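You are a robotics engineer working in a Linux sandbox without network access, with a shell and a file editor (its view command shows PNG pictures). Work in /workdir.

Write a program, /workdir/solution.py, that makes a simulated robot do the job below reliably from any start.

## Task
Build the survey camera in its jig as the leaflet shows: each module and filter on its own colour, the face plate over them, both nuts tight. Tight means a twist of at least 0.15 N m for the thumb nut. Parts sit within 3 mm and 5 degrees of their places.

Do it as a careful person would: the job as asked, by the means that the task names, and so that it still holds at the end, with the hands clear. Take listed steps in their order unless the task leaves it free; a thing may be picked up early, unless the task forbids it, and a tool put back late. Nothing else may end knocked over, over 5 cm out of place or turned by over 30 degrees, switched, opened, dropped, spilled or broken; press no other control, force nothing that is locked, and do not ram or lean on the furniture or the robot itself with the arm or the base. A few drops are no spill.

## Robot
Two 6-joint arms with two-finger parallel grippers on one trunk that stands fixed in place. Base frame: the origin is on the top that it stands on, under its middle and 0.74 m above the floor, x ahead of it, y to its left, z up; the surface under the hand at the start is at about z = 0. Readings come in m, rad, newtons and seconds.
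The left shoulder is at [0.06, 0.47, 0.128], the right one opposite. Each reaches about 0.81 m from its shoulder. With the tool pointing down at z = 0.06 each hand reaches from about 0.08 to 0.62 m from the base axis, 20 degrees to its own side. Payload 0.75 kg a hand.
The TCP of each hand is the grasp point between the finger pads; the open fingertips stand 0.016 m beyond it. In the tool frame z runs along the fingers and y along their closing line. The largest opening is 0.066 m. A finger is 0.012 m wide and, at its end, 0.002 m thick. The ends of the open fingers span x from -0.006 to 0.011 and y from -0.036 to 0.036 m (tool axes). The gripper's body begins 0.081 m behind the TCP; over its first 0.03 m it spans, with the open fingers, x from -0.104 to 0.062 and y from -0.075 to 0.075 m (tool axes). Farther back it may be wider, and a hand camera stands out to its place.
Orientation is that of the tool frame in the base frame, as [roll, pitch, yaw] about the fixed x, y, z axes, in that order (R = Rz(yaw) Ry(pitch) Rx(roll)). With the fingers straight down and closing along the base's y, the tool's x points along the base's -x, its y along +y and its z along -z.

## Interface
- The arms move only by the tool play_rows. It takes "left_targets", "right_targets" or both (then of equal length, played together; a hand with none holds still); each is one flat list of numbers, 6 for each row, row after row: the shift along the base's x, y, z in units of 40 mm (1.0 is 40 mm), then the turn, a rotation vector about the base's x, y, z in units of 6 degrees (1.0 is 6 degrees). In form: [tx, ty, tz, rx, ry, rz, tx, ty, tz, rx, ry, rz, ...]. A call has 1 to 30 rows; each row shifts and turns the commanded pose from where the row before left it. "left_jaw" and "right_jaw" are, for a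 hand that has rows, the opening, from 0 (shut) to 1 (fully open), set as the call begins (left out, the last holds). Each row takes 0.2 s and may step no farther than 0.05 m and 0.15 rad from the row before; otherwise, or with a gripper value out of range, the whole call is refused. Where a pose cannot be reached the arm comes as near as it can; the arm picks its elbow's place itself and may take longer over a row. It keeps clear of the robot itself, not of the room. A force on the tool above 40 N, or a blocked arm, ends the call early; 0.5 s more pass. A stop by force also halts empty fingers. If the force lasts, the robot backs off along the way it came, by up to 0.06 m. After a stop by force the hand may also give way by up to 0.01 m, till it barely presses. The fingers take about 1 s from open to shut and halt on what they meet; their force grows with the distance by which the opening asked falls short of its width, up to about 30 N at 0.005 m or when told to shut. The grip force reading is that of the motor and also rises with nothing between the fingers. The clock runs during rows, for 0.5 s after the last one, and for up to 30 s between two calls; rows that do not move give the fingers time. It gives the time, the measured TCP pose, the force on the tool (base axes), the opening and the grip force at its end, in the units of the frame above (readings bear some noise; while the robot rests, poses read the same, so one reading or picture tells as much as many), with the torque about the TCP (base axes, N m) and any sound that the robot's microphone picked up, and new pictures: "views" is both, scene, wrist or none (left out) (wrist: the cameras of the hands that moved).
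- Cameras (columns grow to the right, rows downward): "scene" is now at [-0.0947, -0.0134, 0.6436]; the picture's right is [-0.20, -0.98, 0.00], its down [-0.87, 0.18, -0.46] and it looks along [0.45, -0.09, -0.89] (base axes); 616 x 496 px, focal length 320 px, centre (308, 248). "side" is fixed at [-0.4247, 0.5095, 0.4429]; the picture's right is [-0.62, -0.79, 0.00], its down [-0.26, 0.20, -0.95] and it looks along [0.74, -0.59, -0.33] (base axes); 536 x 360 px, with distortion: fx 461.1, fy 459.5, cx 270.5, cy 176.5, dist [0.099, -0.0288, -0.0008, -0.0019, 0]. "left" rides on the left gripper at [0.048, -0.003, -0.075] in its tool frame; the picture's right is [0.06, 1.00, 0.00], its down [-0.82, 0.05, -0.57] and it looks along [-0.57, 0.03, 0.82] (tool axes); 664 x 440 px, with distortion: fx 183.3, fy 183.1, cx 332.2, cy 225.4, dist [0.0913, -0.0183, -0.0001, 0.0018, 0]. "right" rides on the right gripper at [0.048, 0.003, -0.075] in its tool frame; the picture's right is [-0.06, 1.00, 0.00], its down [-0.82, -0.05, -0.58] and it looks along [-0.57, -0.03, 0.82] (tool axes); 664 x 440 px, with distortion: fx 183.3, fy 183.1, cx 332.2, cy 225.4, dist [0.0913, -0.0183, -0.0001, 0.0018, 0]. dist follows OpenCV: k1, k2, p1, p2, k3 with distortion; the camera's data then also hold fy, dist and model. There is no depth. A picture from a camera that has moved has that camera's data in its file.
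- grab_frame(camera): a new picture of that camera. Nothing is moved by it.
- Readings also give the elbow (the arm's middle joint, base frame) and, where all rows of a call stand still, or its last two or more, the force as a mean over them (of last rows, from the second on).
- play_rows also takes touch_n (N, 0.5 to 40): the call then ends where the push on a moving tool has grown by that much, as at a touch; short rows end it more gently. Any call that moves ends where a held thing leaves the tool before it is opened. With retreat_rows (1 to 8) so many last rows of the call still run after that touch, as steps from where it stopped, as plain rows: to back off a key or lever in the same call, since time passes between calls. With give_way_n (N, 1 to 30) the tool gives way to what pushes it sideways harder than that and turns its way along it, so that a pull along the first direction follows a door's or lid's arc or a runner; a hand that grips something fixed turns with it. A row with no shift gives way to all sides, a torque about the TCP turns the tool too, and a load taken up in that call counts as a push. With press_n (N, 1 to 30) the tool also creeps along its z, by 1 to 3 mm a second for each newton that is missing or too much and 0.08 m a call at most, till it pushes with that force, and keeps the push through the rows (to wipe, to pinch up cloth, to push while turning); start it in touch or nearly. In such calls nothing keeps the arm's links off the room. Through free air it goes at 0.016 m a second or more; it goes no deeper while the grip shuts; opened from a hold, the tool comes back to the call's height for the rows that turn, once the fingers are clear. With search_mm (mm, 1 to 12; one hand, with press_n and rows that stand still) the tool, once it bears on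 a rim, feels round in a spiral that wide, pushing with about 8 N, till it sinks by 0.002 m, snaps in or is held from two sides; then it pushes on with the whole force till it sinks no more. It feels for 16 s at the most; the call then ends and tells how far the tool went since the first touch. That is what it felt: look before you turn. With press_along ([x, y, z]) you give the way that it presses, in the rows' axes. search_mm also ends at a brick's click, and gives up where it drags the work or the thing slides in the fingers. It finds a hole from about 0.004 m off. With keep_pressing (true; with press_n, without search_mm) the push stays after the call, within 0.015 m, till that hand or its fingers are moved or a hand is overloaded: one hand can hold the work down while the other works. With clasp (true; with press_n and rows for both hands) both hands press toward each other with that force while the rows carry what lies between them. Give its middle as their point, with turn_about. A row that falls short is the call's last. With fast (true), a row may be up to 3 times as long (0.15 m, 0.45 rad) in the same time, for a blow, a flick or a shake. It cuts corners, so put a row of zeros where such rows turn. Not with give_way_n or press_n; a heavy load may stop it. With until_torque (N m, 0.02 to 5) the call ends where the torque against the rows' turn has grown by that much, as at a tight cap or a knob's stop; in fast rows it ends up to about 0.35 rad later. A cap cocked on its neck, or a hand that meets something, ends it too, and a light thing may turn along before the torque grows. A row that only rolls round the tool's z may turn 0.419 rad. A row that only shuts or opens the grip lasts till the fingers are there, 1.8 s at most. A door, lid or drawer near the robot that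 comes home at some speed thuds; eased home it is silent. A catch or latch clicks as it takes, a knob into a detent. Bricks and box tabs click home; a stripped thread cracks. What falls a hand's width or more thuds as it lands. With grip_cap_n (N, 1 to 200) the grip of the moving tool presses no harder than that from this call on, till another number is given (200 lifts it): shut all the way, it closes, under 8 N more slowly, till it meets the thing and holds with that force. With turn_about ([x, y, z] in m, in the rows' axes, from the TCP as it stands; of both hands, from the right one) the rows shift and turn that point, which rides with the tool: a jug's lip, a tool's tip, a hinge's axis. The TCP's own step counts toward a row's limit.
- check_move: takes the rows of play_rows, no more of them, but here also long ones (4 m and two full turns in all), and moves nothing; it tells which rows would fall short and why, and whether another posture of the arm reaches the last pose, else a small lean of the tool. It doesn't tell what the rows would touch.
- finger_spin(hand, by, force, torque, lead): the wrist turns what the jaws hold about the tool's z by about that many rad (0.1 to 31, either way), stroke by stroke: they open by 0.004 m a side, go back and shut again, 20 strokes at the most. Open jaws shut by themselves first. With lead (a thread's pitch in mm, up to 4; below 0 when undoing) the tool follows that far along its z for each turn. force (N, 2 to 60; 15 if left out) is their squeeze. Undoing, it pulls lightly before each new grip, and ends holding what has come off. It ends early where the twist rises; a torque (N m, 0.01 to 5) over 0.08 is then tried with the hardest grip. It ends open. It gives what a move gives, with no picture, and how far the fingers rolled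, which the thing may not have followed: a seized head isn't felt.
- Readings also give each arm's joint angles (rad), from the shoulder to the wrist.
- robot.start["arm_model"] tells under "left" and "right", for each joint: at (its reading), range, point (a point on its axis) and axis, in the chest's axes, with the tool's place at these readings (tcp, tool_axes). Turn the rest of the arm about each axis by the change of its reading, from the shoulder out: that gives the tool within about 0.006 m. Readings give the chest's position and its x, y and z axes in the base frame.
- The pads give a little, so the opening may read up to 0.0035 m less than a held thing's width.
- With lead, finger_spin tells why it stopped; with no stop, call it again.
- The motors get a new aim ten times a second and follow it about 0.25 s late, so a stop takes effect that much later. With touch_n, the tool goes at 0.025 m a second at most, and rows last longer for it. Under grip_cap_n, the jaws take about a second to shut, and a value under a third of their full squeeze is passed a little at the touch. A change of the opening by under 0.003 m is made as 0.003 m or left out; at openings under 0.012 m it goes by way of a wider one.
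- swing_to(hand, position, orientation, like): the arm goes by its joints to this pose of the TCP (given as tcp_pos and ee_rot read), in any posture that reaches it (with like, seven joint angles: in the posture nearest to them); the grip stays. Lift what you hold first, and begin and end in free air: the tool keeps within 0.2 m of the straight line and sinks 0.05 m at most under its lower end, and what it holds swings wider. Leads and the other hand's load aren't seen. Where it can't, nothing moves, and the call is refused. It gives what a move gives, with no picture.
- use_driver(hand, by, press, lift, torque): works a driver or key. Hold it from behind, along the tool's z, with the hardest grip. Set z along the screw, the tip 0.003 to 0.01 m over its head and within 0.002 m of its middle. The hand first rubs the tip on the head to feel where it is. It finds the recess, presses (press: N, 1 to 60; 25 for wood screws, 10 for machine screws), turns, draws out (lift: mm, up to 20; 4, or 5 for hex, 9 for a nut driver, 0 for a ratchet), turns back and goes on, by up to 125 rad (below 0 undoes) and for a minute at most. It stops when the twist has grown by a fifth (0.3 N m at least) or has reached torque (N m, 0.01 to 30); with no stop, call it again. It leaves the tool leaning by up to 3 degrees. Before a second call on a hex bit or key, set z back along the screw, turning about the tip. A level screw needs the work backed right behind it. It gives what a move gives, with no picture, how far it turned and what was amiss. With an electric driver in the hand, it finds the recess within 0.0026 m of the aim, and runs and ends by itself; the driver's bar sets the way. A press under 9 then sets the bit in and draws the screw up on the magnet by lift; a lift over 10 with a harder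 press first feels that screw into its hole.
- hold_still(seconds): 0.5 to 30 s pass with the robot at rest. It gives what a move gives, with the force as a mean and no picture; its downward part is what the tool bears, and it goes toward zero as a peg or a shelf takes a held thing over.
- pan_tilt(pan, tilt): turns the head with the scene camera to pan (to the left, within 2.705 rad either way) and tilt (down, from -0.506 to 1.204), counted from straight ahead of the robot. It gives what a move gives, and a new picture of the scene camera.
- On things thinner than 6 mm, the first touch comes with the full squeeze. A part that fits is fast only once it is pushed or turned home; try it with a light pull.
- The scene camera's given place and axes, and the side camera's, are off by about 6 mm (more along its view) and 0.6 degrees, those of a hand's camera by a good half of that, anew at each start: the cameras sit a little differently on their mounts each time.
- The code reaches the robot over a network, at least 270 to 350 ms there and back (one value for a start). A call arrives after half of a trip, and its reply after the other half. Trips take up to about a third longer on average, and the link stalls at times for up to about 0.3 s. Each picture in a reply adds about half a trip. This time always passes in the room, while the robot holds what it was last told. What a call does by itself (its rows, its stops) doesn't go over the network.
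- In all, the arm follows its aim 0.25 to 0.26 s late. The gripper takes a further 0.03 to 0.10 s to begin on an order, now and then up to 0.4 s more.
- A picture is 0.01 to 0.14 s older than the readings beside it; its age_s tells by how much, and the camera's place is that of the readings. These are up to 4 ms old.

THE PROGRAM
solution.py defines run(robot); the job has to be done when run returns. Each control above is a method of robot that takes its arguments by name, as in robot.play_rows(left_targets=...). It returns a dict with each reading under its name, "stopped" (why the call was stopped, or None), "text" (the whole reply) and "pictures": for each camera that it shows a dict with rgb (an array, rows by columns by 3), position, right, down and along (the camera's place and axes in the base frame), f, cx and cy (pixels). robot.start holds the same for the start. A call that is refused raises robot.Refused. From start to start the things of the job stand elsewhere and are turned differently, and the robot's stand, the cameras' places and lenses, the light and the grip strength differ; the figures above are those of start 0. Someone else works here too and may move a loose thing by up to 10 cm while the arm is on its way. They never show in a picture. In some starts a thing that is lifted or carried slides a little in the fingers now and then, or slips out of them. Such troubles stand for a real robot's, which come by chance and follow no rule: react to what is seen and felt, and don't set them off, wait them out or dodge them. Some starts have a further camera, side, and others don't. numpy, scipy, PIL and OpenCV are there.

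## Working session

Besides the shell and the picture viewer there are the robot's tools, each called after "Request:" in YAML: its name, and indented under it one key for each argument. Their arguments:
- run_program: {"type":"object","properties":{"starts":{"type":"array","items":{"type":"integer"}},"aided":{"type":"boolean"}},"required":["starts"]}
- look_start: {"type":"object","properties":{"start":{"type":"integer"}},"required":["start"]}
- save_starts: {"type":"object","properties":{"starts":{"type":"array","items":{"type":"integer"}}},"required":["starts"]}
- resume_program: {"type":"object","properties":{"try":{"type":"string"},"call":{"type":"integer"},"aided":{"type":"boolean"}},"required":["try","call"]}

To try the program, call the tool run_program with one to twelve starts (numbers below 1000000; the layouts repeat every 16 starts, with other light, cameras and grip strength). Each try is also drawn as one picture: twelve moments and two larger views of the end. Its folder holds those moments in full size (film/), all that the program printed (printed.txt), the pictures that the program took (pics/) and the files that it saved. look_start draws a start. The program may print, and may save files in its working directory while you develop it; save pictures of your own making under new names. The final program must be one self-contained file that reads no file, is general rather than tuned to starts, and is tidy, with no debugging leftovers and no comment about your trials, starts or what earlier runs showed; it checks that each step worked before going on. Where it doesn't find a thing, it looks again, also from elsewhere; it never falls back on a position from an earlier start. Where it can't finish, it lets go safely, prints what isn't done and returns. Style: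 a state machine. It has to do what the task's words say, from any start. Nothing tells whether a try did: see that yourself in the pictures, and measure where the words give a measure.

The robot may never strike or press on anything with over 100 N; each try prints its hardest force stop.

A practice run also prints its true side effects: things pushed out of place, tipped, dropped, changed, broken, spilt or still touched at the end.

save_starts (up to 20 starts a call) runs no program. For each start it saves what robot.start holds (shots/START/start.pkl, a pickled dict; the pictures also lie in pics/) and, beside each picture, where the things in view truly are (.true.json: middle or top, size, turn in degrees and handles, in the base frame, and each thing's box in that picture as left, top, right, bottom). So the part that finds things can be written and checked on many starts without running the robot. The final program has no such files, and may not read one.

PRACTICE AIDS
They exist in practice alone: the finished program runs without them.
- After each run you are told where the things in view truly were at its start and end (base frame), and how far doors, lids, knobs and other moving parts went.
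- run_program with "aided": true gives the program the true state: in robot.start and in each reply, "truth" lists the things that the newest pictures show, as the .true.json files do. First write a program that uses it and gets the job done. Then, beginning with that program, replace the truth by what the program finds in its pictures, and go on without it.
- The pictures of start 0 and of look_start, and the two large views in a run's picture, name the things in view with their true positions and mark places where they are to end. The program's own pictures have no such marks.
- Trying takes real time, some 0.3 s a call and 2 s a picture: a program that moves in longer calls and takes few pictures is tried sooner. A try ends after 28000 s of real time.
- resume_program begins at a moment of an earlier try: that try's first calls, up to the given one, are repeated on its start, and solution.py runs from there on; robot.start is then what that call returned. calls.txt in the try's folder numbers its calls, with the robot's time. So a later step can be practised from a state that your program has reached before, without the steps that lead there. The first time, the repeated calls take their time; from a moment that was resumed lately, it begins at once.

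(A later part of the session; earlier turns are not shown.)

```bash
cd /workdir && cat src/g_bench.py
```

```text
# ----------------------------------------------------------------------------- what is where, and how to get at it

TRAVEL = 0.108                       # height of the TCP on its way
TILTS = np.array([0, 12, -12, 24, -24, 34]) * DEG
MOST_TILT = 50 * DEG
Stance = namedtuple("Stance", "cost tool")
Plan = namedtuple("Plan", "cost arm tool")


def stance(x, y, z, yaw=0.0, tilt=0.0):
    """A tool pose with the fingers down, tilted away from the camera's side."""
    return Pose((x, y, z), turn(Z * yaw) @ turn(-Y * tilt) @ DOWN)


def upright(tool):
    return stance(*tool.p, tool.yaw - np.pi)


def raised(tool):
    return Pose((*tool.p[:2], TRAVEL), tool.R)


def twins(kind, pose):
    """All poses in which a part looks the same."""
    return [pose @ Pose.flat(0, 0, 0, yaw) for yaw in np.arange(0, 2 * np.pi - 0.01, kind.period)]


def grasps(kind, tilt):
    """Tool poses in the frame of an upright part, apart from its symmetry."""
    for yaw in (0, np.pi / 2) if kind is PLATE else (0,):
        R = stance(0, 0, 0, yaw, tilt).R
        lowest = min((R @ (TIP + X * side * 5 * MM - kind.pad))[2] for side in (-1, 1))
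        yield Pose(Z * (kind.tips - lowest) - R @ kind.pad, R)


def landings(shape, held):
    """Tool poses over a spot at which a held part just touches it: upright, or leaning to spare the tool's tilt."""
    tool = held.inv
    tilt = np.arccos(np.clip(-tool.R[2, 2], -1, 1))
    for kept in np.arange(min(tilt, MOST_TILT), min(tilt, 15 * DEG) - 1e-6, -7 * DEG):
        lean = Pose(R=turn(unit(np.cross(Z, tool.R[:, 2])) * (tilt - kept)))
        yield (lean @ tool).moved(-Z * (lean @ wire(shape, Z, 3 * MM)[0])[:, 2].min())


def odd_grasps(kind, pose):
    """Tool poses, each with its cost, for a part that lies any way up; those from its top's side are cheaper."""
    axis = pose.R[:, 2]
    lines = [turn(axis * yaw) @ pose.R[:, 1] for yaw in np.arange(4) * 90 * DEG]
    if kind.period < 30 * DEG:
        level = unit(np.cross(Z, axis + 1e-6 * X))
        lines = [turn(axis * yaw) @ level for yaw in np.arange(12) * 30 * DEG]
    for line, tilt, lift, outward in itertools.product(lines, np.arange(-48, 49, 8) * DEG, np.arange(0, 10, 3) * MM, (0, 0.7)):
        fingers = turn(line * tilt) @ unit(line * line[2] - Z)
        R = np.c_[np.cross(line, fingers), line, fingers]
        left_over = max(0, np.arccos(np.clip(-fingers @ axis, -1, 1)) - MOST_TILT + 5 * DEG)
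        if abs(line[2]) < 0.7 and left_over < 115 * DEG:
            cost = left_over / (6 * DEG) + abs(tilt) / (16 * DEG) + lift / (3 * MM) + 6 * abs(line[2]) + 10 * outward
            height = kind.waist + outward * (kind.top - kind.waist)
            yield Stance(cost, Pose(pose @ (Z * height) + Z * lift - R @ PAD, R))


class Part:
    """A part of the camera. Its pose is None while it is lost, and rough until a hand's camera has seen it."""

    def __init__(self, kind, paint):
        self.kind, self.paint, self.shape = kind, paint, kind.shape(paint)
        self.pose, self.rough = None, True
        self.place = None                        # pose in the housing's frame, once it is built in
        self.put_off = False                     # it waits for the others of its kind, which may be in the way
        self.visits = Counter()                  # how often each state has worked on it

    def __str__(self):
        return f"{self.paint} {self.kind.name}"


class Bench:
    """The things on the table, and the ways in which the arms can work among them."""

    def __init__(self, arms):
        self.arms = arms
        self.parts = [Part(kind, colour) for kind in (MODULE, FILTER) for colour in COLOURS]
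        self.parts += [Part(PLATE, "black"), Part(NUT, "gold"), Part(NUT, "gold")]
        self.home = self.housing = self.frames = self.leaflet = self.bare = None
        self.shunned = []                        # tool poses at which something did not work

    # the state of the table

    def loose(self, kind=None):
        return [part for part in self.parts if part.place is None and kind in (None, part.kind)]

    def built(self, kind=None):
        return [part for part in self.parts if part.place is not None and kind in (None, part.kind)]

    def work(self, but=None):
        """The housing and what is built into it, as (shape, pose)."""
        inside = [(part.shape, self.housing @ part.place) for part in self.built() if part is not but]
        return [(housing_shape(self.frames), self.housing), *inside]

    def fixtures(self):
        tall = [(MAST, Pose())] + [(ARM_BASE, Pose.flat(*arm.chain.shoulder[:2])) for arm in self.arms]
        return tall + ([(LEAFLET, self.leaflet @ Pose(R=turn(Y * LEAFLET_LEAN)))] if self.leaflet else [])

    def around(self, point, but=None, radius=0.2):
        """The low things near a point."""
        things = [(part.shape, part.pose) for part in self.loose() if part.pose and part is not but]
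        things += [(JIG, self.home), *self.work(but)]
        return [(shape, pose) for shape, pose in things if np.linalg.norm((pose.p - point)[:2]) < radius]

    def seat(self, part, near=-Y):
        """Where a part belongs, in the housing's frame; for a nut, the tip of the nearest free stud."""
        if part.kind is MODULE:
            return Pose.flat(*PITCH * np.array(CORNERS[self.frames.index(part.paint)]), SEAT)
        if part.kind is FILTER:
            return Pose(self.module_under(part).place.p + Z * BODY)
        if part.kind is PLATE:
            return Pose.flat(0, 0, POST_TOP, np.pi / 2)
        studs = [Pose.flat(0, side * STUD, STUD_TOP) for side in (-1, 1)]
        free = [stud for stud in studs if all(stud.p[1] * nut.place.p[1] < 0 for nut in self.built(NUT))]
        return min(free, key=lambda stud: np.linalg.norm((self.housing @ stud).p - near))

    def off_studs(self, point):
        """How far a point lies from the head of a nut that stands on either stud."""
        return min(np.linalg.norm(self.housing @ (0, side * STUD, STUD_TOP + NUT.waist) - point) for side in (-1, 1))

    def module_under(self, part):
        return next(module for module in self.built(MODULE) if module.paint == part.paint)

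    def take_stock(self, survey):
        """Notes the things that a survey shows; parts that are still where they were keep their poses."""
        if self.home is None:
            self.home, self.frames = survey.housing() or (None, None)
            self.housing = self.home
            if self.home is None:
                return
        self.leaflet = self.leaflet or survey.leaflet()
        known = [(JIG + [block("", 0.106, 0.106, 0, RIM + 3 * MM)], self.home), *self.work()]
        spots = np.dstack([GROUND, np.zeros(GROUND.shape[:2])])
        allowed = within_work(GROUND) & ~footprint(JIG, (self.home.inv @ spots)[..., :2])
        if self.leaflet:
            sheet = [block("", 0.3, LEAFLET_WIDTH + 0.02, 0, 2 * MM, 0.15)]
            known.append((sheet, self.leaflet))
            allowed &= ~footprint(sheet, (self.leaflet.inv @ spots)[..., :2])
        if self.bare is None:
            self.bare = allowed & (survey.from_above(survey.strange, 0, 1) < 0.6)
        for plate in self.loose(PLATE):
            self.match([plate], [survey.plate(allowed)])
            known += [(plate.shape, plate.pose)] if plate.pose else []
        patches = {paint: survey.patches(paint, known) for paint in (*COLOURS, "gold")}
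        patches["gold"] = [patch for patch in patches["gold"]
                           if all(np.linalg.norm(patch.place - red.place) > 20 * MM for red in patches["red"])]
        for paint, found in patches.items():
            parts = [part for part in self.loose() if part.paint == paint]
            self.match(parts, [Pose(patch.place) for patch in sorted(found[:len(parts)], key=lambda patch: patch.dark)])

    @staticmethod
    def match(parts, poses):
        poses, strays = [pose for pose in poses if pose], []
        for part in parts:
            near = [pose for pose in poses if part.pose and np.linalg.norm((pose.p - part.pose.p)[:2]) < 30 * MM]
            if near:
                poses.remove(min(near, key=lambda pose: np.linalg.norm(pose.p - part.pose.p)))
            else:
                strays.append(part)
        for part, pose in zip(sorted(strays, key=lambda part: part.pose is not None), poses):
            part.pose, part.rough = pose, True

    def free_spots(self, kind, near, but):
        """Flat poses on bare table with room for a part and the fingers, the nearest first."""
        size = 0.095 if kind is PLATE else 0.04
        room = ndimage.distance_transform_edt(self.bare) * CELL
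        spots = np.array([(*spot, 0.01) for spot in GROUND[::5, ::5][room[::5, ::5] > size]]).reshape(-1, 3)
        tried = []
        for spot in spots[np.argsort(np.linalg.norm(spots[:, :2] - near[:2], axis=1))]:
            if all(np.linalg.norm(spot - other) > 0.04 for other in tried):
                if clearance(spot[None], self.around(spot, but) + self.fixtures()) > size:
                    tried.append(spot)
                    yield Pose.flat(*spot[:2])

    # planning

    def rate(self, arm, tool, opening, low):
        """The cost of coming down to a tool pose; infinite where it is out of reach or has no room."""
        postures = [arm.chain.reach(tool)]
        postures.append(None if postures[0] is None else arm.chain.reach(raised(tool)))
        if postures[1] is None:
            return np.inf
        fingers, body = hand_points(opening)
        tall = min(clearance(pose @ np.vstack([fingers, body]), self.fixtures()) for pose in (tool, raised(tool)))
        room = min(tall - 6 * MM, clearance(tool @ fingers, low), clearance(tool @ body, [*low, (TABLE, Pose())]) - 6 * MM)
        if room < 2 * MM:
            return np.inf
        cramped = max(0, 1 - room / (16 * MM)) * 4
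        stretched = sum(max(0, 0.95 - q[2]) + max(0, 0.7 - q[4]) + max(0, abs(q[3]) - 0.5) for q in postures) * 2
        wound = max(0, abs(postures[0][5]) - 2.5) * 2
        shunned = sum(np.linalg.norm(tool.p - other.p) < 0.04 and abs(wrap(tool.yaw - other.yaw)) < 40 * DEG for other in self.shunned)
        return cramped + stretched + wound + 0.1 * abs(postures[0][5] - arm.q[5]) + 2 * shunned

    def best_stance(self, arm, part, pose, grasp, in_work=False):
        """The best way for an arm to hold a part at a pose, be it on the table or in the work."""
        low = [] if in_work else self.around(pose.p, part)
        best = Stance(np.inf, None)
        spans = {other: np.linalg.norm(pose.p - other.chain.shoulder) for other in self.arms}
        if in_work and part.kind is NUT and spans[arm] > min(spans.values()) + 0.03:
            return best                          # a stretched arm is too unsteady to start a thread
        for twin in twins(part.kind, pose)[::1 + (part.kind.period < 30 * DEG)]:
            tool = twin @ grasp
            cost = self.rate(arm, tool, part.kind.opening, low)
            if in_work:
                cost += 0.3 * unit((tool.p - self.housing.p)[:2]) @ tool.R[:2, 0]
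            if cost < best.cost:
                best = Stance(cost, tool)
        return best

    def cheapest(self, part, pose, goals, in_work, current):
        """The best arm and grasp that take a part from a pose to one of some goals."""
        best = Plan(np.inf, None, None)
        for tilt in TILTS[:1] if part.kind is NUT and in_work else TILTS:
            for arm in sorted(self.arms, key=lambda arm: arm is not current):
                for grasp in grasps(part.kind, tilt):
                    cost = abs(tilt) / (12 * DEG) + 0.5 * (tilt < 0) + 0.7 * (arm is not current)
                    if cost < best.cost:
                        pick = self.best_stance(arm, part, pose, grasp)
                        cost += pick.cost
                    if cost < best.cost:
                        cost += min((self.best_stance(arm, part, goal, grasp, in_work).cost for goal in goals), default=np.inf)
                    if cost < best.cost:
                        best = Plan(cost, arm, pick.tool)
        return best

    def way_stations(self, part, near, count):
        """Free spots on the table from which a part can go straight to its seat."""
        seat = [self.housing @ self.seat(part)]
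        spots = itertools.islice(self.free_spots(part.kind, near, part), 30)
        return itertools.islice((spot for spot in spots if self.cheapest(part, spot, seat, True, None).cost < 4), count)

    def plan(self, part, current):
        """How to pick a part up: for its seat, or else for a spot from which the other arm takes it on."""
        direct = self.cheapest(part, part.pose, [self.housing @ self.seat(part)], True, current)
        if direct.cost < 6:
            return direct
        relay = self.cheapest(part, part.pose, list(self.way_stations(part, self.housing.p * (0.6, 0, 0), 4)), False, current)
        return relay if relay.cost + 4 < direct.cost else direct

    def rescue(self, part, opening):
        """How to pick up a part that has fallen over, or on top of something."""
        low, best = self.around(part.pose.p, part) + [(TABLE, Pose((0, 0, -MM)))], Plan(np.inf, None, None)
        for grasp in sorted(odd_grasps(part.kind, part.pose), key=lambda grasp: grasp.cost):
            for arm in self.arms:
                if grasp.cost < best.cost:
                    cost = grasp.cost + self.rate(arm, grasp.tool, opening, low)
                    best = Plan(cost, arm, grasp.tool) if cost < best.cost else best
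        return best

    def outlooks(self, arm, place):
        """Tool poses from which a hand's camera sees a place from three sides."""
        away = place - arm.chain.shoulder
        found = []
        for yaw in np.arctan2(away[1], away[0]) + np.array([115, 0, -115, 60, -60, 180]) * DEG:
            tools = (stance(*(place - turn(Z * yaw) @ X * back)[:2], max(TRAVEL, place[2] + 0.08), yaw) for back in (0.05, 0.09, 0.13))
            found += itertools.islice((tool for tool in tools if self.rate(arm, tool, OPENING, []) < np.inf), 1)
        return found[:3]

    def vantages(self, arm):
        """Tool poses from which a hand's camera sees the housing from several sides."""
        away = unit((self.home.p - arm.chain.shoulder) * (1, 1, 0))
        side = np.sign(arm.chain.shoulder[1])
        for swing, tilt in ((-95, 0), (-25, 0), (10, 22), (50, 0), (105, 0)):
            yaw = np.arctan2(away[1], away[0]) + side * swing * DEG
            ahead = turn(Z * yaw) @ X * (0.025 if tilt == 0 else -0.02)
            tools = (stance(*(self.home.p + ahead - away * back)[:2], TRAVEL, yaw, tilt * DEG) for back in np.arange(0, 0.2, 0.02))
            yield from itertools.islice((tool for tool in tools if self.rate(arm, tool, OPENING, []) < 1.5), 1)

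    def route(self, arm, target, load):
        """A joint path to a tool pose that keeps the hand and its load off the tall things; or None."""
        points = np.vstack([*hand_points(OPENING), load])
        start, fixtures = arm.tool, self.fixtures()
        wanted = min(25 * MM, *(clearance(pose @ points, fixtures) - 3 * MM for pose in (start, target)))
        side = np.sign(arm.chain.shoulder[1])
        hubs = [np.array([x, side * y, TRAVEL]) for x, y in ((0.26, 0.2), (0.26, 0.08), (0.3, 0.35), (0.18, 0.2))]
        hubs.sort(key=lambda hub: np.linalg.norm(hub - start.p) + np.linalg.norm(hub - target.p))
        choices = [[]] + [[Pose(hub, R) for R in turns] for turns in ([start.R, target.R], [start.R], [target.R]) for hub in hubs]
        best = (0, None)
        for stops in choices:
            path = [arm.q]
            for stop in [*stops, target]:
                leg = path and arm.chain.glide(path[-1], stop)
                path = leg and path + leg
            room = min(clearance(arm.chain.actual(q)[0] @ points, fixtures) for q in path) if path else -1
            if room > best[0]:
                best = (room, path[1:])
            if path and room >= wanted:
                return path[1:]
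        return best[1]
```

View /workdir/runs/067_start180/film.png

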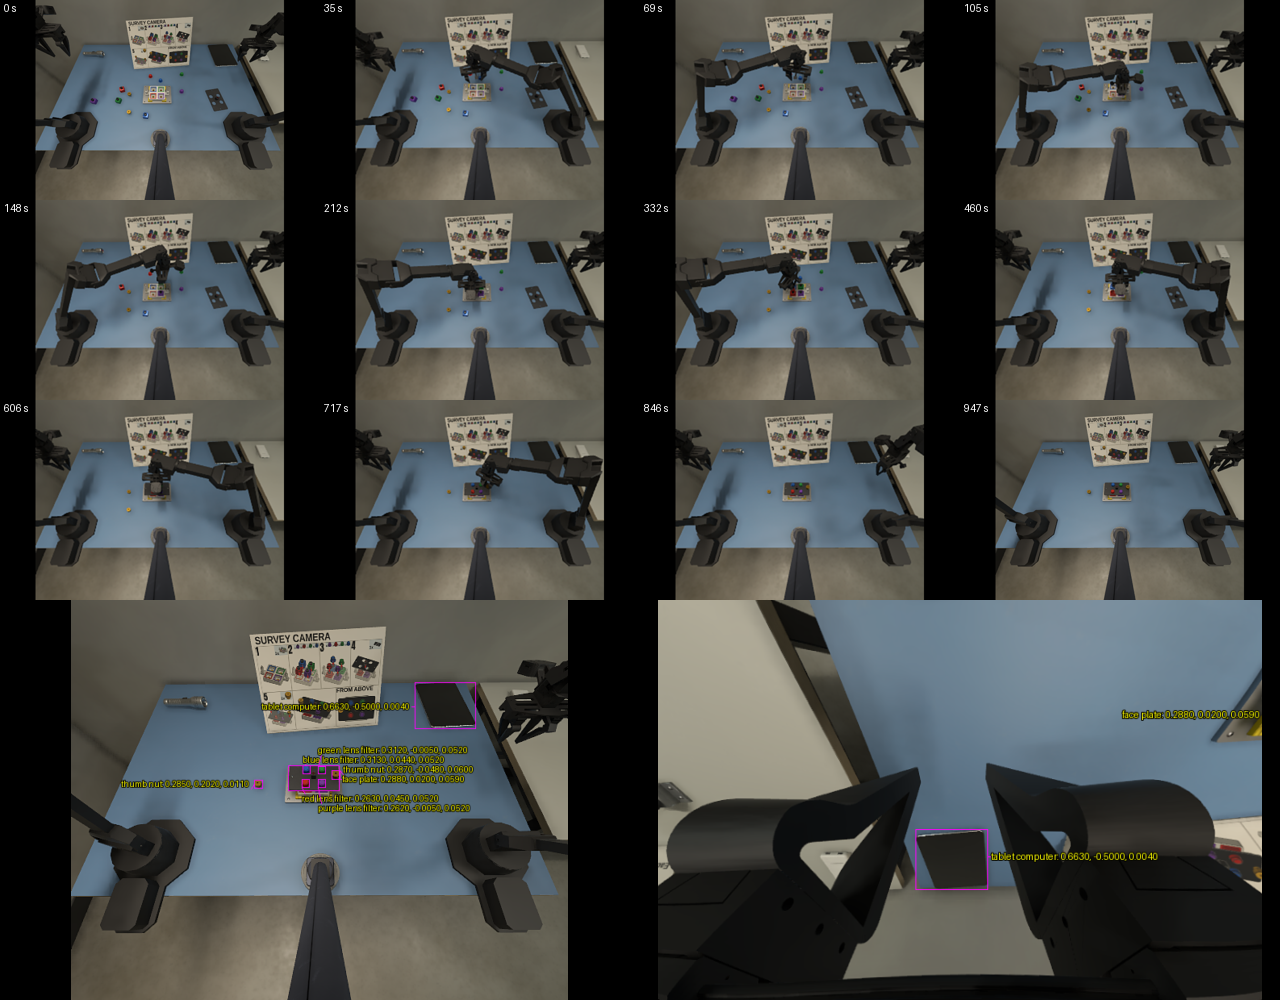

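```bash
cd /workdir && cat src/f_arm.py
```

```text
# ----------------------------------------------------------------------------- the arms

JOINTS = [0, 1, 3, 4, 5, 6]          # the readings list a seventh, fixed joint
DOWN = np.diag([-1.0, 1.0, -1.0])
OPENING = 66 * MM
TIP = np.array([3.6, 0, 16]) * MM    # middle of the fingertips' end in the tool frame
PLAY = np.array([2, 18, 4, 1.5, 2.2, 2]) * 1e-3      # half of each joint's friction band, rad
WOUND = 2.85                         # a stroke of the wrist goes from this roll to its opposite
ENCODER = 0.5e-3                     # noise of a joint reading, rad
# Expected size of an arm's errors: joint zeros, sag per metre of lever, its stand, its camera's mount.
ERROR_SIZES = np.r_[[0.04] * 6, [0.025] * 6, [0.012, 0.012, 0.004, 0.005, 0.005, 0.01], [0.004] * 3, [0.007] * 3]


class Halted(Exception):
    """A move could not be made, or ended early."""


def twist_map(lever):
    """Carries a twist about one point over to a point that lies lever away from it."""
    matrix = np.eye(6)
    matrix[:3, 3:] = np.cross(np.eye(3), lever).T
    return matrix


def finger_edges(view, opening):
    """The outline of the two fingertips, in the tool frame, as the hand's camera sees it."""
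    points, normals = [], []
    for side in (-1, 1):
        front = np.array([8.65 * MM, side * opening / 2, TIP[2]])
        back = np.array([-1.45 * MM, side * opening / 2, TIP[2]])
        outer, inner = np.array([0.19, side * 0.485, -1]), np.array([-0.354, side * 0.099, -1])
        lines = ((0.8 * front + 0.2 * back, 0.2 * front + 0.8 * back, -side),
                 (front + side * MM * Y + outer * 3 * MM, front + side * MM * Y + outer * 22 * MM, side),
                 (back + inner * 2 * MM, back + inner * 25 * MM, -side))
        for a, b, sign in lines:
            along = unit(view.pixel(b) - view.pixel(a))
            points.append(np.linspace(a, b, 14))
            normals.append(np.tile(sign * np.array([along[1], -along[0]]), (14, 1)))
    count = 14 * len(points)
    return Edges(np.vstack(points), np.vstack(normals), np.full(count, "black"), np.full(count, ""))


class Chain:
    """The joints of one arm, and its errors as far as they are known."""

    def __init__(self, start, side):
        model = start["arm_model"][side]
        chest = Pose(start["chest position"], square_up(np.array(start["chest axes"]).T))
        self.rest = np.array(model["at"])[JOINTS]
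        self.limits = np.array(model["range"])[JOINTS]
        self.points = chest @ np.array(model["point"])[JOINTS]
        self.axes = unit(np.array(model["axis"])[JOINTS] @ chest.R.T)
        self.tool = chest @ Pose(model["tcp"], square_up(np.array(model["tool_axes"]).T))
        self.shoulder = self.points[1]
        self.errors = np.zeros(len(ERROR_SIZES))

    def nominal(self, q):
        """Tool pose and Jacobian as the robot itself reckons them."""
        link, points, axes = Pose(), [], []
        for point, axis, angle in zip(self.points, self.axes, q - self.rest):
            points.append(link @ point)
            axes.append(link.R @ axis)
            R = turn(axis * angle)
            link = link @ Pose(point - R @ point, R)
        tool = link @ self.tool
        return tool, np.vstack([np.cross(axes, tool.p - np.array(points)).T, np.array(axes).T])

    def actual(self, q):
        """Tool pose and Jacobian with the errors taken in."""
        lever = -self.nominal(q)[1][2]
        tool, jacobian = self.nominal(q + self.errors[:6] + self.errors[6:12] * lever)
        stand = Pose(self.shoulder).nudged(self.errors[12:18]) @ Pose(-self.shoulder)
        return stand @ tool, jacobian

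    @staticmethod
    def solve(forward, target, q):
        """Joint angles that bring forward to target, or None."""
        q = np.array(q, float)
        for _ in range(30):
            tool, jacobian = forward(q)
            miss = tool.twist_to(target)
            if np.abs(miss).max() < 2e-5:
                return q
            change = np.linalg.solve(jacobian.T @ jacobian + 1e-6 * np.eye(6), jacobian.T @ miss)
            q += change * min(1.0, 0.5 / np.abs(change).max())
        return None

    def reach(self, target):
        """Joint angles, elbow up and well inside their ranges, for a true tool pose; or None."""
        wrist = target.p - 0.2 * target.R[:, 2] - self.shoulder
        share = np.linalg.norm(wrist) / 0.606
        if not 0.27 < share < 0.99:
            return None
        heading = np.arctan2(wrist[1], wrist[0])
        bend = 2 * np.arccos(share)
        rise = np.arctan2(wrist[2], np.hypot(*wrist[:2]))
        q = np.array([heading * np.sign(self.axes[0, 2]), 1.37 - rise - bend / 2, bend + 0.2, 0, 1.3, 0])
        guess, jacobian = self.actual(q)
        q[5] = wrap(guess.yaw - target.yaw) * -np.sign(jacobian[5, 5])
        q = self.solve(self.actual, target, q)
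        if q is None:
            return None
        q[5] = wrap(q[5])
        return q if self.allows(q, 0.12) else None

    def allows(self, q, margin):
        inside = np.all(q > self.limits[:, 0] + margin) and np.all(q < self.limits[:, 1] - margin)
        return inside and q[2] > 0.36 + margin and q[4] > 0.18 + margin and abs(q[3]) < 1.42 - margin

    def glide(self, q, target):
        """Joint path along a straight line to target, rolling the way that the wrist allows; or None."""
        end = self.reach(target)
        if end is None:
            return None
        start, jacobian = self.actual(q)
        spin = np.sign(jacobian[5, [0, 5]]) @ (end - q)[[0, 5]]
        rest = turn_of(turn(-Z * spin) @ target.R @ start.R.T)
        spin += rest[2]
        rest = turn_of(turn(-Z * spin) @ target.R @ start.R.T)
        count = int(max(np.linalg.norm(target.p - start.p) / 0.03, (abs(spin) + np.linalg.norm(rest)) / 0.115)) + 1
        path = []
        for share in np.arange(1, count + 1) / count:
            pose = Pose(start.p + (target.p - start.p) * share, turn(Z * spin * share) @ turn(rest * share) @ start.R)
            last, q = q, self.solve(self.actual, pose, q)
            if q is None or not self.allows(q, 0.02) or np.abs(q - last).max() > 0.5:
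                return None
            path.append(q)
        return path


class Friction:
    """How far each joint trails its command: a steady sag, plus or minus the play of its friction."""

    def __init__(self):
        self.state = np.c_[np.zeros(6), PLAY]
        self.spread = np.array([np.diag([8e-3, 0.3 * play]) ** 2 for play in PLAY])

    def lag(self, way):
        return self.state[:, 0] + way * self.state[:, 1]

    def learn(self, way, went, lag):
        self.spread[:, 0, 0] += min(6e-3, 0.3e-3 + 0.02 * np.linalg.norm(went[:5])) ** 2
        self.spread[:, 1, 1] += (0.03 * PLAY) ** 2
        surprise = lag - self.lag(way)
        for j in np.flatnonzero((way * went > 1.5e-3) | (way * surprise > 0)):
            slope = np.array([1, way[j]])
            noise = min(5e-3, 1e-3 + 0.015 * abs(went[j]))
            gain = self.spread[j] @ slope / (slope @ self.spread[j] @ slope + noise ** 2)
            self.state[j] += gain * surprise[j]
            self.spread[j] -= np.outer(gain, slope @ self.spread[j])
        self.state = np.c_[np.clip(self.state[:, 0], -0.06, 0.06), np.clip(self.state[:, 1], 0.2 * PLAY, 2.5 * PLAY)]


class Arm:
    """One arm: its readings, its camera, and moves that allow for the friction of its joints."""

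    def __init__(self, robot, side):
        self.robot, self.side = robot, side
        self.chain = Chain(robot.start, side)
        self.read(robot.start)
        self.aim = self.q.copy()                 # the joints' command
        self.friction = Friction()
        self.sense = np.sign(self.chain.nominal(self.q)[1][5, 5])      # the wrists mirror each other
        given = View(robot.start["pictures"].get(side) or robot.grab_frame(camera=side)["pictures"][side])
        self.given_mount = self.chain.nominal(self.q)[0].inv @ given.pose
        self.sightings = []                      # (joints, camera pose, information) from the housing
        self.finger_fit = None

    # readings and calibration

    def read(self, reply):
        self.reply = reply
        q = np.array(reply[self.side + "_joint angles"])[JOINTS]
        told = Pose(reply[self.side + "_tcp_pos"], Rotation.from_euler("xyz", reply[self.side + "_ee_rot"]).as_matrix())
        tool, jacobian = self.chain.nominal(q)
        weight = np.array([3.0] * 3 + [1.0] * 3)
        scaled = jacobian * weight[:, None]
        self.q = q + np.linalg.solve(scaled.T @ scaled + 0.3 * np.eye(6), scaled.T @ (weight * tool.twist_to(told)))
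        self.width = reply[self.side + "_grip_width"]
        self.twist = reply[self.side + "_torque"][2]

    @property
    def tool(self):
        return self.chain.actual(self.q)[0]

    @property
    def stroke(self):
        """How far the wrist can still turn clockwise."""
        return WOUND + self.sense * self.aim[5]

    @property
    def mount(self):
        return self.given_mount.nudged(self.chain.errors[18:])

    @property
    def fingers(self):
        return finger_shape(self.width), self.tool

    def look(self):
        self.play([self.aim], views="wrist")
        return View(self.reply["pictures"][self.side], self.tool @ self.mount)

    def sight_fingers(self, pictures):
        """Finds where the camera sits on the hand from pictures of the open fingers."""
        view = View(self.reply["pictures"][self.side], self.mount)
        view.rgb = np.median(pictures, 0).astype(np.float32)
        edges = finger_edges(view, self.width)
        start = slide_search(view, edges, Pose(), 10 * MM, stride=MM)[0]
        found = fit(view, edges, start, [0.005] * 3 + [0.01] * 3, prior=Pose(), reaches=(6, 4, 3, 2, 1.5))
        if found.share > 0.6:
            carry = np.linalg.inv(twist_map(view.pose.p - found.pose.p))
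            self.finger_fit = (found.pose.inv @ view.pose, carry.T @ found.information @ carry)
        return found.share > 0.6

    def sight_housing(self, view, found, housing):
        """Takes a fit of the housing as a measurement of the camera's pose."""
        camera = housing @ found.pose.inv @ view.pose
        carry = np.linalg.inv(twist_map(view.pose.p - found.pose.p))
        self.sightings.append((self.q.copy(), camera, carry.T @ found.information @ carry))
        self.calibrate()

    def calibrate(self):
        chain = self.chain
        for _ in range(3):
            normal = np.diag(ERROR_SIZES ** -2.0)
            pull = -normal @ chain.errors
            for q, seen, information in self.sightings:
                tool, jacobian = chain.actual(q)
                camera = tool @ self.mount
                joints = twist_map(camera.p - tool.p) @ jacobian
                slopes = np.hstack([joints, joints * -jacobian[2], twist_map(camera.p - chain.shoulder),
                                    np.kron(np.eye(2), tool.R)])
                scatter = joints @ joints.T * (1.5 * ENCODER) ** 2 + np.diag([0.1 * MM] * 3 + [1e-3] * 3) ** 2
                weight = information @ np.linalg.inv(np.eye(6) + scatter @ information)
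                normal += slopes.T @ weight @ slopes
                pull += slopes.T @ weight @ camera.twist_to(seen)
            if self.finger_fit:
                seen, information = self.finger_fit
                normal[18:, 18:] += information
                pull[18:] += information @ self.mount.twist_to(seen)
            chain.errors = chain.errors + np.linalg.solve(normal, pull)

    # moves

    def play(self, aims, jaw=None, **options):
        """Runs the joints' command through a list of aims, one row each."""
        poses = [self.chain.nominal(q)[0] for q in [self.aim, *aims]]
        scale = np.array([0.04] * 3 + [6 * DEG] * 3)
        rows = [a.twist_to(b) / scale for a, b in zip(poses, poses[1:])]
        if jaw is not None:
            options[self.side + "_jaw"] = float(np.clip(jaw / OPENING, 0, 1))
        for first in range(0, len(rows), 30):
            options[self.side + "_targets"] = np.ravel(rows[first:first + 30]).tolist()
            self.read(self.robot.play_rows(**options))
            if self.reply["stopped"]:
                self.aim = self.q + self.friction.lag(0)
                raise Halted(self.reply["stopped"])
            self.aim = np.array(aims[first:first + 30][-1])

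    def grip(self, jaw):
        self.play([self.aim] * 2, jaw)

    def roll(self, angle, step, **options):
        """Turns the last joint alone, counter-clockwise as seen from above."""
        count = max(1, int(np.ceil(abs(angle) / step - 1e-6)))
        self.play([self.aim + np.eye(6)[5] * self.sense * angle * (k + 1) / count for k in range(count)], **options)

    def unwind(self, step=0.4):
        self.roll(2 * WOUND - self.stroke, step)

    def wind(self, angle, step):
        """Turns what the fingers hold clockwise; True if the twist rose and ended the turn."""
        try:
            self.roll(-angle, step, until_torque=0.1)
        except Halted as stop:
            if "torque" not in str(stop):
                raise
            return True
        return False

    def anchor(self):
        """Makes the robot's command and the aim kept here agree again."""
        pose = self.chain.nominal(self.aim)[0]
        self.read(self.robot.swing_to(hand=self.side, position=pose.p.tolist(), like=np.insert(self.q, 2, 0).tolist(),
                                      orientation=Rotation.from_matrix(pose.R).as_euler("xyz").tolist()))

    def follow(self, path, jaw=None, learn=True, **options):
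        """Leads the joints along a path of wanted readings, each pulled through its friction band."""
        before, aims, last = self.q.copy(), [], self.aim
        way = np.zeros(6)
        for a, b in zip([before, *path], path):
            way = np.where(np.abs(b - a) > 0.4e-3, np.sign(b - a), way)
            goal = b + self.friction.lag(way)
            step = self.chain.nominal(last)[0].twist_to(self.chain.nominal(goal)[0])
            count = int(np.ceil(max(np.linalg.norm(step[:3]) / 0.035, np.linalg.norm(step[3:]) / 0.13, 1e-6)))
            aims += [last + (goal - last) * (k + 1) / count for k in range(count)]
            last = goal
        self.play(aims + [last] * 3 + [path[-1] + self.friction.lag(0)], jaw, **options)
        if np.abs(self.q - path[-1]).max() > 0.07:
            self.aim = self.q + self.friction.lag(0)
            raise Halted("the arm fell short")
        if learn:
            self.friction.learn(way, self.q - before, last - self.q)

    def line(self, target, jaw=None, gently=False, **options):
        """A straight move of the tool to a true pose; a gentle one is slow and may end in touch."""
        start, path, q = self.tool, [], self.q
        twist = start.twist_to(target)
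        count = int(np.ceil(max(np.linalg.norm(twist[:3]) / (0.003 if gently else 0.02), np.linalg.norm(twist[3:]) / 0.12, 1e-6)))
        for k in range(count):
            q = Chain.solve(self.chain.actual, start.nudged(twist * (k + 1) / count), q)
            if q is None:
                raise Halted("out of reach")
            path.append(q)
        self.follow(path, jaw, learn=not gently, **options)

    def touch_down(self):
        """Lowers the tool till it, or what it holds, meets something."""
        with suppress(Halted):
            self.line(self.tool.moved(-Z * 10 * MM), gently=True)      # takes up the friction, which reads as a force
            self.line(Pose(self.tool.p * (1, 1, 0) + Z * 10 * MM, self.tool.R), gently=True, touch_n=22)

    def press(self, depth):
        """Lowers the tool by the shoulder alone, which pushes straight down on what it meets."""
        step = -np.eye(6)[1] * depth / self.chain.actual(self.q)[1][2, 1]
        self.follow([self.q + step * share for share in np.linspace(0, 1, int(depth / (3 * MM)) + 2)[1:]], learn=False)

    def settle(self, target, tolerance, point=TIP, tries=4):
        """Corrects the tool until a point that rides with it is at its place."""
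        for _ in range(tries):
            tool = self.tool
            miss = target @ point - tool @ point
            if max(np.hypot(*miss[:2]), abs(miss[2]) / 2, np.linalg.norm(tool.twist_to(target)[3:]) * 0.04) < tolerance:
                return
            self.line(target)
```

```bash
cd /workdir && sed -n 1,330p src/h_job.py
```

```text
# ----------------------------------------------------------------------------- the job

PRESS = 6 * MM                       # a command this far below the stud's tip gives some 2 N
PULL = 7 * MM                        # and one this far above a nut's place pulls on it lightly
QUICK_TURN = 34                      # rad; so much turning cannot yet bring a nut to its seat
MOST_TURN = 70
LEAD = 0.8 * MM / (2 * np.pi)        # of the thread, per rad
SEATED_TWIST = 0.11                  # readings in N m; they include the friction of the wrist
ASKED_TWIST = 0.15
ENOUGH_TWIST = 0.18                  # if three pulls reach it, each from a new hold
FULL_TWIST = 0.28
PULL_STEP = 0.025                    # rad
MOST_VISITS = {"regrip": 24, "screw": 24, "recover": 4}      # of one state for one part; 12 for the others
GAZES = ((0, 1.1), (0.35, 1.15), (-0.35, 1.15), (0, 0.9))
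LOOKOUTS = ((0.26, 0.05), (0.36, 0.25), (0.12, 0.2), (0.36, 0.5))
CLOSE = (5, 4, 3, 2, 1.5, 1.5)       # pixels searched across each edge, round by round
FIRM_HOLD = (MM, 0.6 * MM, 1.2 * MM, 0.012, 0.02, 0.015)     # how far a held part may shift and turn, in the tool's axes
LOOSE_HOLD = (4 * MM, MM, 5 * MM, 0.02, 0.1, 0.02)


def along(pose, spread):
    """The covariance of a spread that is given in the axes of a pose."""
    root = np.kron(np.eye(2), pose.R) * spread
    return root @ root.T


def trusted(found, count=15):
    return found.share > 0.55 and found.count >= count


class Job:
    """The state machine. Each state is a method that does one step, checks it and returns the next state."""

    def __init__(self, robot):
        self.robot = robot
        self.arms = [Arm(robot, side) for side in ("left", "right")]
        self.bench = Bench(self.arms)
        self.arm = self.arms[0]                  # the arm at work; the other one is parked
        self.part = None                         # the part being built in
        self.held = None                         # its pose in the tool frame while it is held
        self.taken = None                        # the same as it was when it was taken, or last slid
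        self.goal = None                         # its seat in the housing's frame, turned to suit the hand
        self.turned = 0.0                        # how far the nut has been turned on its stud
        self.pulls = []                          # the twists reached on it since it met its seat
        self.misses = 0                          # searches since the part was last seen
        self.visits = Counter()
        self.trouble = ""
        self.mishaps = (Halted, robot.Refused, ValueError)

    def run(self, state):
        while state:
            self.visits[state] += 1
            if self.visits[state] > MOST_VISITS.get(state.__name__, 12):
                self.trouble = f"'{state.__name__}' was tried too often"
                state = self.give_up
            try:
                state = state()
            except self.mishaps as stop:
                self.trouble = str(stop)
                state = self.recover

    # moves

    def rise(self):
        if self.arm.tool.p[2] < TRAVEL - 10 * MM:
            self.arm.line(raised(self.arm.tool))

    def travel(self, target, jaw=None):
        self.rise()
        load = self.held @ wire(self.part.shape, Z, 0.02)[0] if self.held else np.zeros((0, 3))
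        path = self.bench.route(self.arm, target, load)
        if path is None:
            raise Halted("no free way for the hand")
        self.arm.follow(path, jaw)

    def park(self):
        rest = stance(0.3, self.arm.chain.shoulder[1], 0.22)
        if np.linalg.norm(self.arm.tool.p - rest.p) > 0.05:
            self.travel(rest)

    def use(self, arm):
        if arm is not self.arm:
            self.park()
            self.arm = arm

    def get_clear(self):
        """Opens the fingers, unless they carry a loose part, and lifts the hand."""
        arm = self.arm
        if self.turned or self.held and arm.width < self.part.kind.width / 2:
            self.held = None
        if not self.held and arm.width > 10 * MM:
            arm.grip(arm.width + 10 * MM)
        arm.line(Pose((*arm.tool.p[:2], max(TRAVEL, arm.tool.p[2])), arm.tool.R))
        arm.anchor()

    def let_go(self):
        """Sets the part down: on bare table, or else on whatever is under it."""
        try:
            self.put_down()
        except self.mishaps:
            self.arm.touch_down()
            self.arm.grip(self.part.kind.opening)
            self.held = None

    def take(self, tool, pose):
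        """Goes down to a tool pose, grips the part that lies at pose and lifts it; False if the jaws did not close on it."""
        arm, kind, opening = self.arm, self.part.kind, self.arm.width
        for height in (5 * MM, 0):
            arm.line(tool.moved(Z * height))
            if arm.tool.p[2] > tool.p[2] + height + 4 * MM:      # a finger has come down on something
                break
        else:
            arm.settle(tool, MM, tries=2)
            if np.linalg.norm(arm.tool.p - tool.p) < 3.5 * MM:
                arm.grip(0)
        if not kind.width - 3 * MM < arm.width < kind.width + 10 * MM:
            self.bench.shunned.append(tool)
            arm.grip(opening)
            return False
        held = arm.tool.inv @ pose
        self.held = self.taken = held.moved(-Y * (held @ (Z * kind.waist))[1])
        if kind is NUT and self.bench.off_studs(pose @ (Z * kind.waist)) < 22 * MM and not self.comes_off():
            arm.grip(opening)
            self.held = None
            return False
        self.rise()
        return True

    def comes_off(self):
        """Tries a nut at a stud with a light pull. Unless the work is seen to stay behind, the hand goes back."""
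        arm, bench, plate = self.arm, self.bench, self.bench.built(PLATE)[0]
        self.sight_load()
        low, lying = arm.tool, bench.housing @ plate.place
        arm.line(low.moved(Z * PULL), gently=True)
        view, nut, lifted = arm.look(), arm.tool @ self.held, arm.tool @ low.inv @ lying
        others = [*bench.work(plate), (self.part.shape, nut), arm.fingers]
        fits = [fit(view, plate.shape, pose, [2 * MM] * 3 + [0.015] * 3, others, reaches=CLOSE) for pose in (lying, lifted)]
        found = max(fits, key=lambda found: found.count)
        if trusted(found, 60) and (found.pose.inv @ nut.p - lifted.inv @ nut.p)[2] > 0.3 * PULL:
            return True
        arm.line(low.moved(-Z * PRESS / 2), gently=True)
        return False

    def over(self, height):
        """The tool pose that holds the part at a height above its seat."""
        return (self.bench.housing @ self.goal).moved(Z * height) @ self.held.inv

    def align(self, height):
        """Brings the held part to a height above its seat by eye; False if the hold is no longer good."""
        for _ in range(3):
            self.arm.line(self.over(height))
            self.arm.settle(self.over(height), 0.6 * MM, self.held.p, tries=2)
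            if not self.sight_load():
                return False
            if np.hypot(*self.offset().p[:2]) < 1.1 * MM:
                break
        return True

    # looking

    def offset(self):
        """The held part's pose, counted from its seat."""
        return (self.bench.housing @ self.goal).inv @ self.arm.tool @ self.held

    def sight_work(self, view, hidden):
        """Updates the housing's pose, from its frames or from the face plate that covers them."""
        bench = self.bench
        plate = next(iter(bench.built(PLATE)), None)
        place = plate.place if plate else Pose()
        shape = plate.shape if plate else bench.work()[0][0]
        others = (bench.work(plate) if plate else bench.work()[1:]) + [self.arm.fingers, *hidden]
        found = fit(view, shape, bench.housing @ place, [2 * MM] * 3 + [0.004, 0.004, 0.015], others,
                    prior=bench.home @ place, reaches=CLOSE)
        if trusted(found, 60):
            bench.housing = found.pose @ place.inv
        return trusted(found, 60)

    def sight_held(self, view):
        """Updates the part's pose in the hand; False if it is gone or about to go."""
        kind, tool = self.part.kind, self.arm.tool
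        if self.arm.width < kind.width / 2:
            return False
        shape, before, others = self.part.shape, tool @ self.held, self.bench.work() + [self.arm.fingers]
        firm = FIRM_HOLD * np.repeat([1, 0.2 if kind is NUT else 1], 3)
        prior = tool @ self.taken if kind is NUT else before      # a nut's outline tells little of its distance
        found = kept = fit(view, shape, before, along(tool, firm), others, prior, reaches=(3, 2, 1.5, 1.5))
        if kept.share < 0.75 or np.linalg.norm(kept.pose.p - before.p) > 2 * MM:
            start = slide_search(view, shape, before, 13 * MM, others, stride=MM, axes=tool.R.T[::2])[0]
            slid = [fit(view, shape, pose, along(tool, LOOSE_HOLD), others, prior, reaches=CLOSE) for pose in (before, start)]
            found = max([kept, *slid], key=lambda found: (found.share + 0.05 * (found is kept)) * found.count ** 0.5)
        if not trusted(found):
            return False
        self.held = tool.inv @ found.pose
        if found is not kept:
            self.taken = self.held
        pad, tip = self.held.inv @ np.array([kind.pad, TIP])
        return tip[2] < kind.top - 3 * MM and np.hypot(*pad[:2]) < (3 * MM if kind is NUT else kind.width / 4 + 2 * MM)

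    def sight_load(self):
        """Looks at the held part and the work under it."""
        view = self.arm.look()
        good = self.sight_held(view)
        self.sight_work(view, [(self.part.shape, self.arm.tool @ self.held)])
        return good

    def sight_loose(self, view, part, radius):
        """The pose of a part that stands upright on the table near where it is thought to be; or None."""
        yaws = {MODULE: np.arange(-40, 41, 10), PLATE: (-4, 0, 4)}.get(part.kind, (0,)) if radius > 20 * MM else (0,)
        others = [self.arm.fingers, *self.bench.work()]
        guess = Pose.flat(*part.pose.p[:2], 0, part.pose.yaw)
        start, score = slide_search(view, part.shape, guess, radius, others, np.array(yaws) * DEG)
        found = fit(view, part.shape, start, [0.01, 0.01, 0.0007, 0.01, 0.01, 0.15], others, prior=start, reaches=CLOSE)
        return Pose.flat(*found.pose.p, found.pose.yaw) if score > 0.2 and found.share > 0.6 and trusted(found) else None

    def surveys_from_head(self):
        self.park()
        for pan, tilt in GAZES:
            yield Survey(View(self.robot.pan_tilt(pan=pan, tilt=tilt)["pictures"]["scene"]))

    def surveys_from_hands(self):
        for arm in self.arms:
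            self.use(arm)
            for x, y in LOOKOUTS:
                self.travel(stance(x, y * np.sign(arm.chain.shoulder[1]), 0.17), OPENING)
                yield Survey(arm.look(), [arm.fingers])

    def views_of_seat(self):
        """Views of the part's seat, with the housing's pose updated: from where the hand is, then from other sides."""
        arm, bench = self.arm, self.bench
        for swing in (0, 60, -120, 150, -60):
            if swing:
                tool = stance(*(bench.housing @ self.goal.p)[:2], TRAVEL, arm.tool.yaw - np.pi + swing * DEG)
                if bench.rate(arm, tool, OPENING, []) == np.inf:
                    continue
                self.travel(tool)
            view = arm.look()
            self.sight_work(view, [(self.part.shape, bench.housing @ self.goal)])
            yield view

    def sight_nut(self):
        """The nut's pose counted from the tip of its stud, or None if it is not there."""
        for view in self.views_of_seat():
            stud = self.bench.housing @ self.goal
            guess = stud.moved(-Z * min(MM + LEAD * self.turned, 6 * MM))
            found = fit(view, self.part.shape, guess, [2 * MM, 2 * MM, MM] + [0.003] * 3,
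                        self.bench.work() + [self.arm.fingers], reaches=CLOSE)
            if trusted(found):
                return stud.inv @ found.pose
        return None

    # states: getting ready

    def begin(self):
        """Takes both arms out of the head camera's view."""
        for self.arm in self.arms:
            self.arm.anchor()
            self.arm.line(stance(0.3, self.arm.chain.shoulder[1], 0.22), OPENING)
        return self.survey

    def survey(self):
        """Finds the housing, the leaflet and the parts with the head camera; failing the housing, from the hands."""
        bench = self.bench
        for survey in self.surveys_from_head():
            bench.take_stock(survey)
            if bench.leaflet and all(part.pose for part in bench.parts):
                break
        surveys = self.surveys_from_hands()
        while bench.home is None and (survey := next(surveys, None)):
            bench.take_stock(survey)
        if bench.home is None:
            self.trouble = "the housing was not found"
            return self.give_up
        return self.calibrate

    def calibrate(self):
        """Measures the errors of each arm from pictures of the housing and of its own fingers."""
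        bench = self.bench
        shape = bench.work()[0][0]
        for arm in self.arms[::-1]:
            self.use(arm)
            pictures = []
            for tool in bench.vantages(arm):
                self.travel(tool, OPENING)
                view = arm.look()
                pictures.append(view.rgb)
                radius, yaws = (21 * MM, (0,)) if arm.sightings else (48 * MM, (-6, -3, 0, 3, 6))
                start = slide_search(view, shape, bench.home, radius, [arm.fingers], np.array(yaws) * DEG, 3 * MM)[0]
                found = fit(view, shape, start, [0.02] * 3 + [0.1] * 3, [arm.fingers], reaches=(7, *CLOSE))
                if found.share > 0.7 and found.count > 150:
                    arm.sight_housing(view, found, bench.home)
            if len(arm.sightings) < 4 or not arm.sight_fingers(pictures):
                return self.calibrate
            arm.calibrate()
        return self.choose

    # states: fetching a part

    def choose(self):
        """Takes the next part in the leaflet's order: modules, filters, face plate, nuts."""
        self.bench.shunned, self.turned, self.pulls = [], 0.0, []
        left = self.bench.loose()
        if not left:
            return self.finish
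        kind = left[0].kind
        side = 1 if kind is NUT else -np.sign(self.arm.chain.shoulder[1])
        self.part = min(self.bench.loose(kind), key=lambda part: (part.put_off, side * part.pose.p[1] if part.pose else np.inf))
        self.visits = self.part.visits
        return self.approach

    def approach(self):
        """Takes a hand over the part and finds it, and its neighbours, in that hand's picture."""
        bench, part = self.bench, self.part
        plan = part.pose and bench.plan(part, self.arm)
        if not plan or not plan.arm:
            return self.search if part.rough else self.retrieve
        self.use(plan.arm)
        self.travel(raised(plan.tool), part.kind.opening)
        view = self.arm.look()
        pose = self.sight_loose(view, part, 36 * MM)
        for other in bench.loose():
            if other is not part and other.pose and other.rough and np.linalg.norm(other.pose.p - part.pose.p) < 0.11:
                other.pose = self.sight_loose(view, other, 24 * MM) or other.pose
        if pose is None:
            bench.shunned.append(plan.tool)
            return self.search
        part.pose, part.rough = pose, False
        return self.grasp
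```

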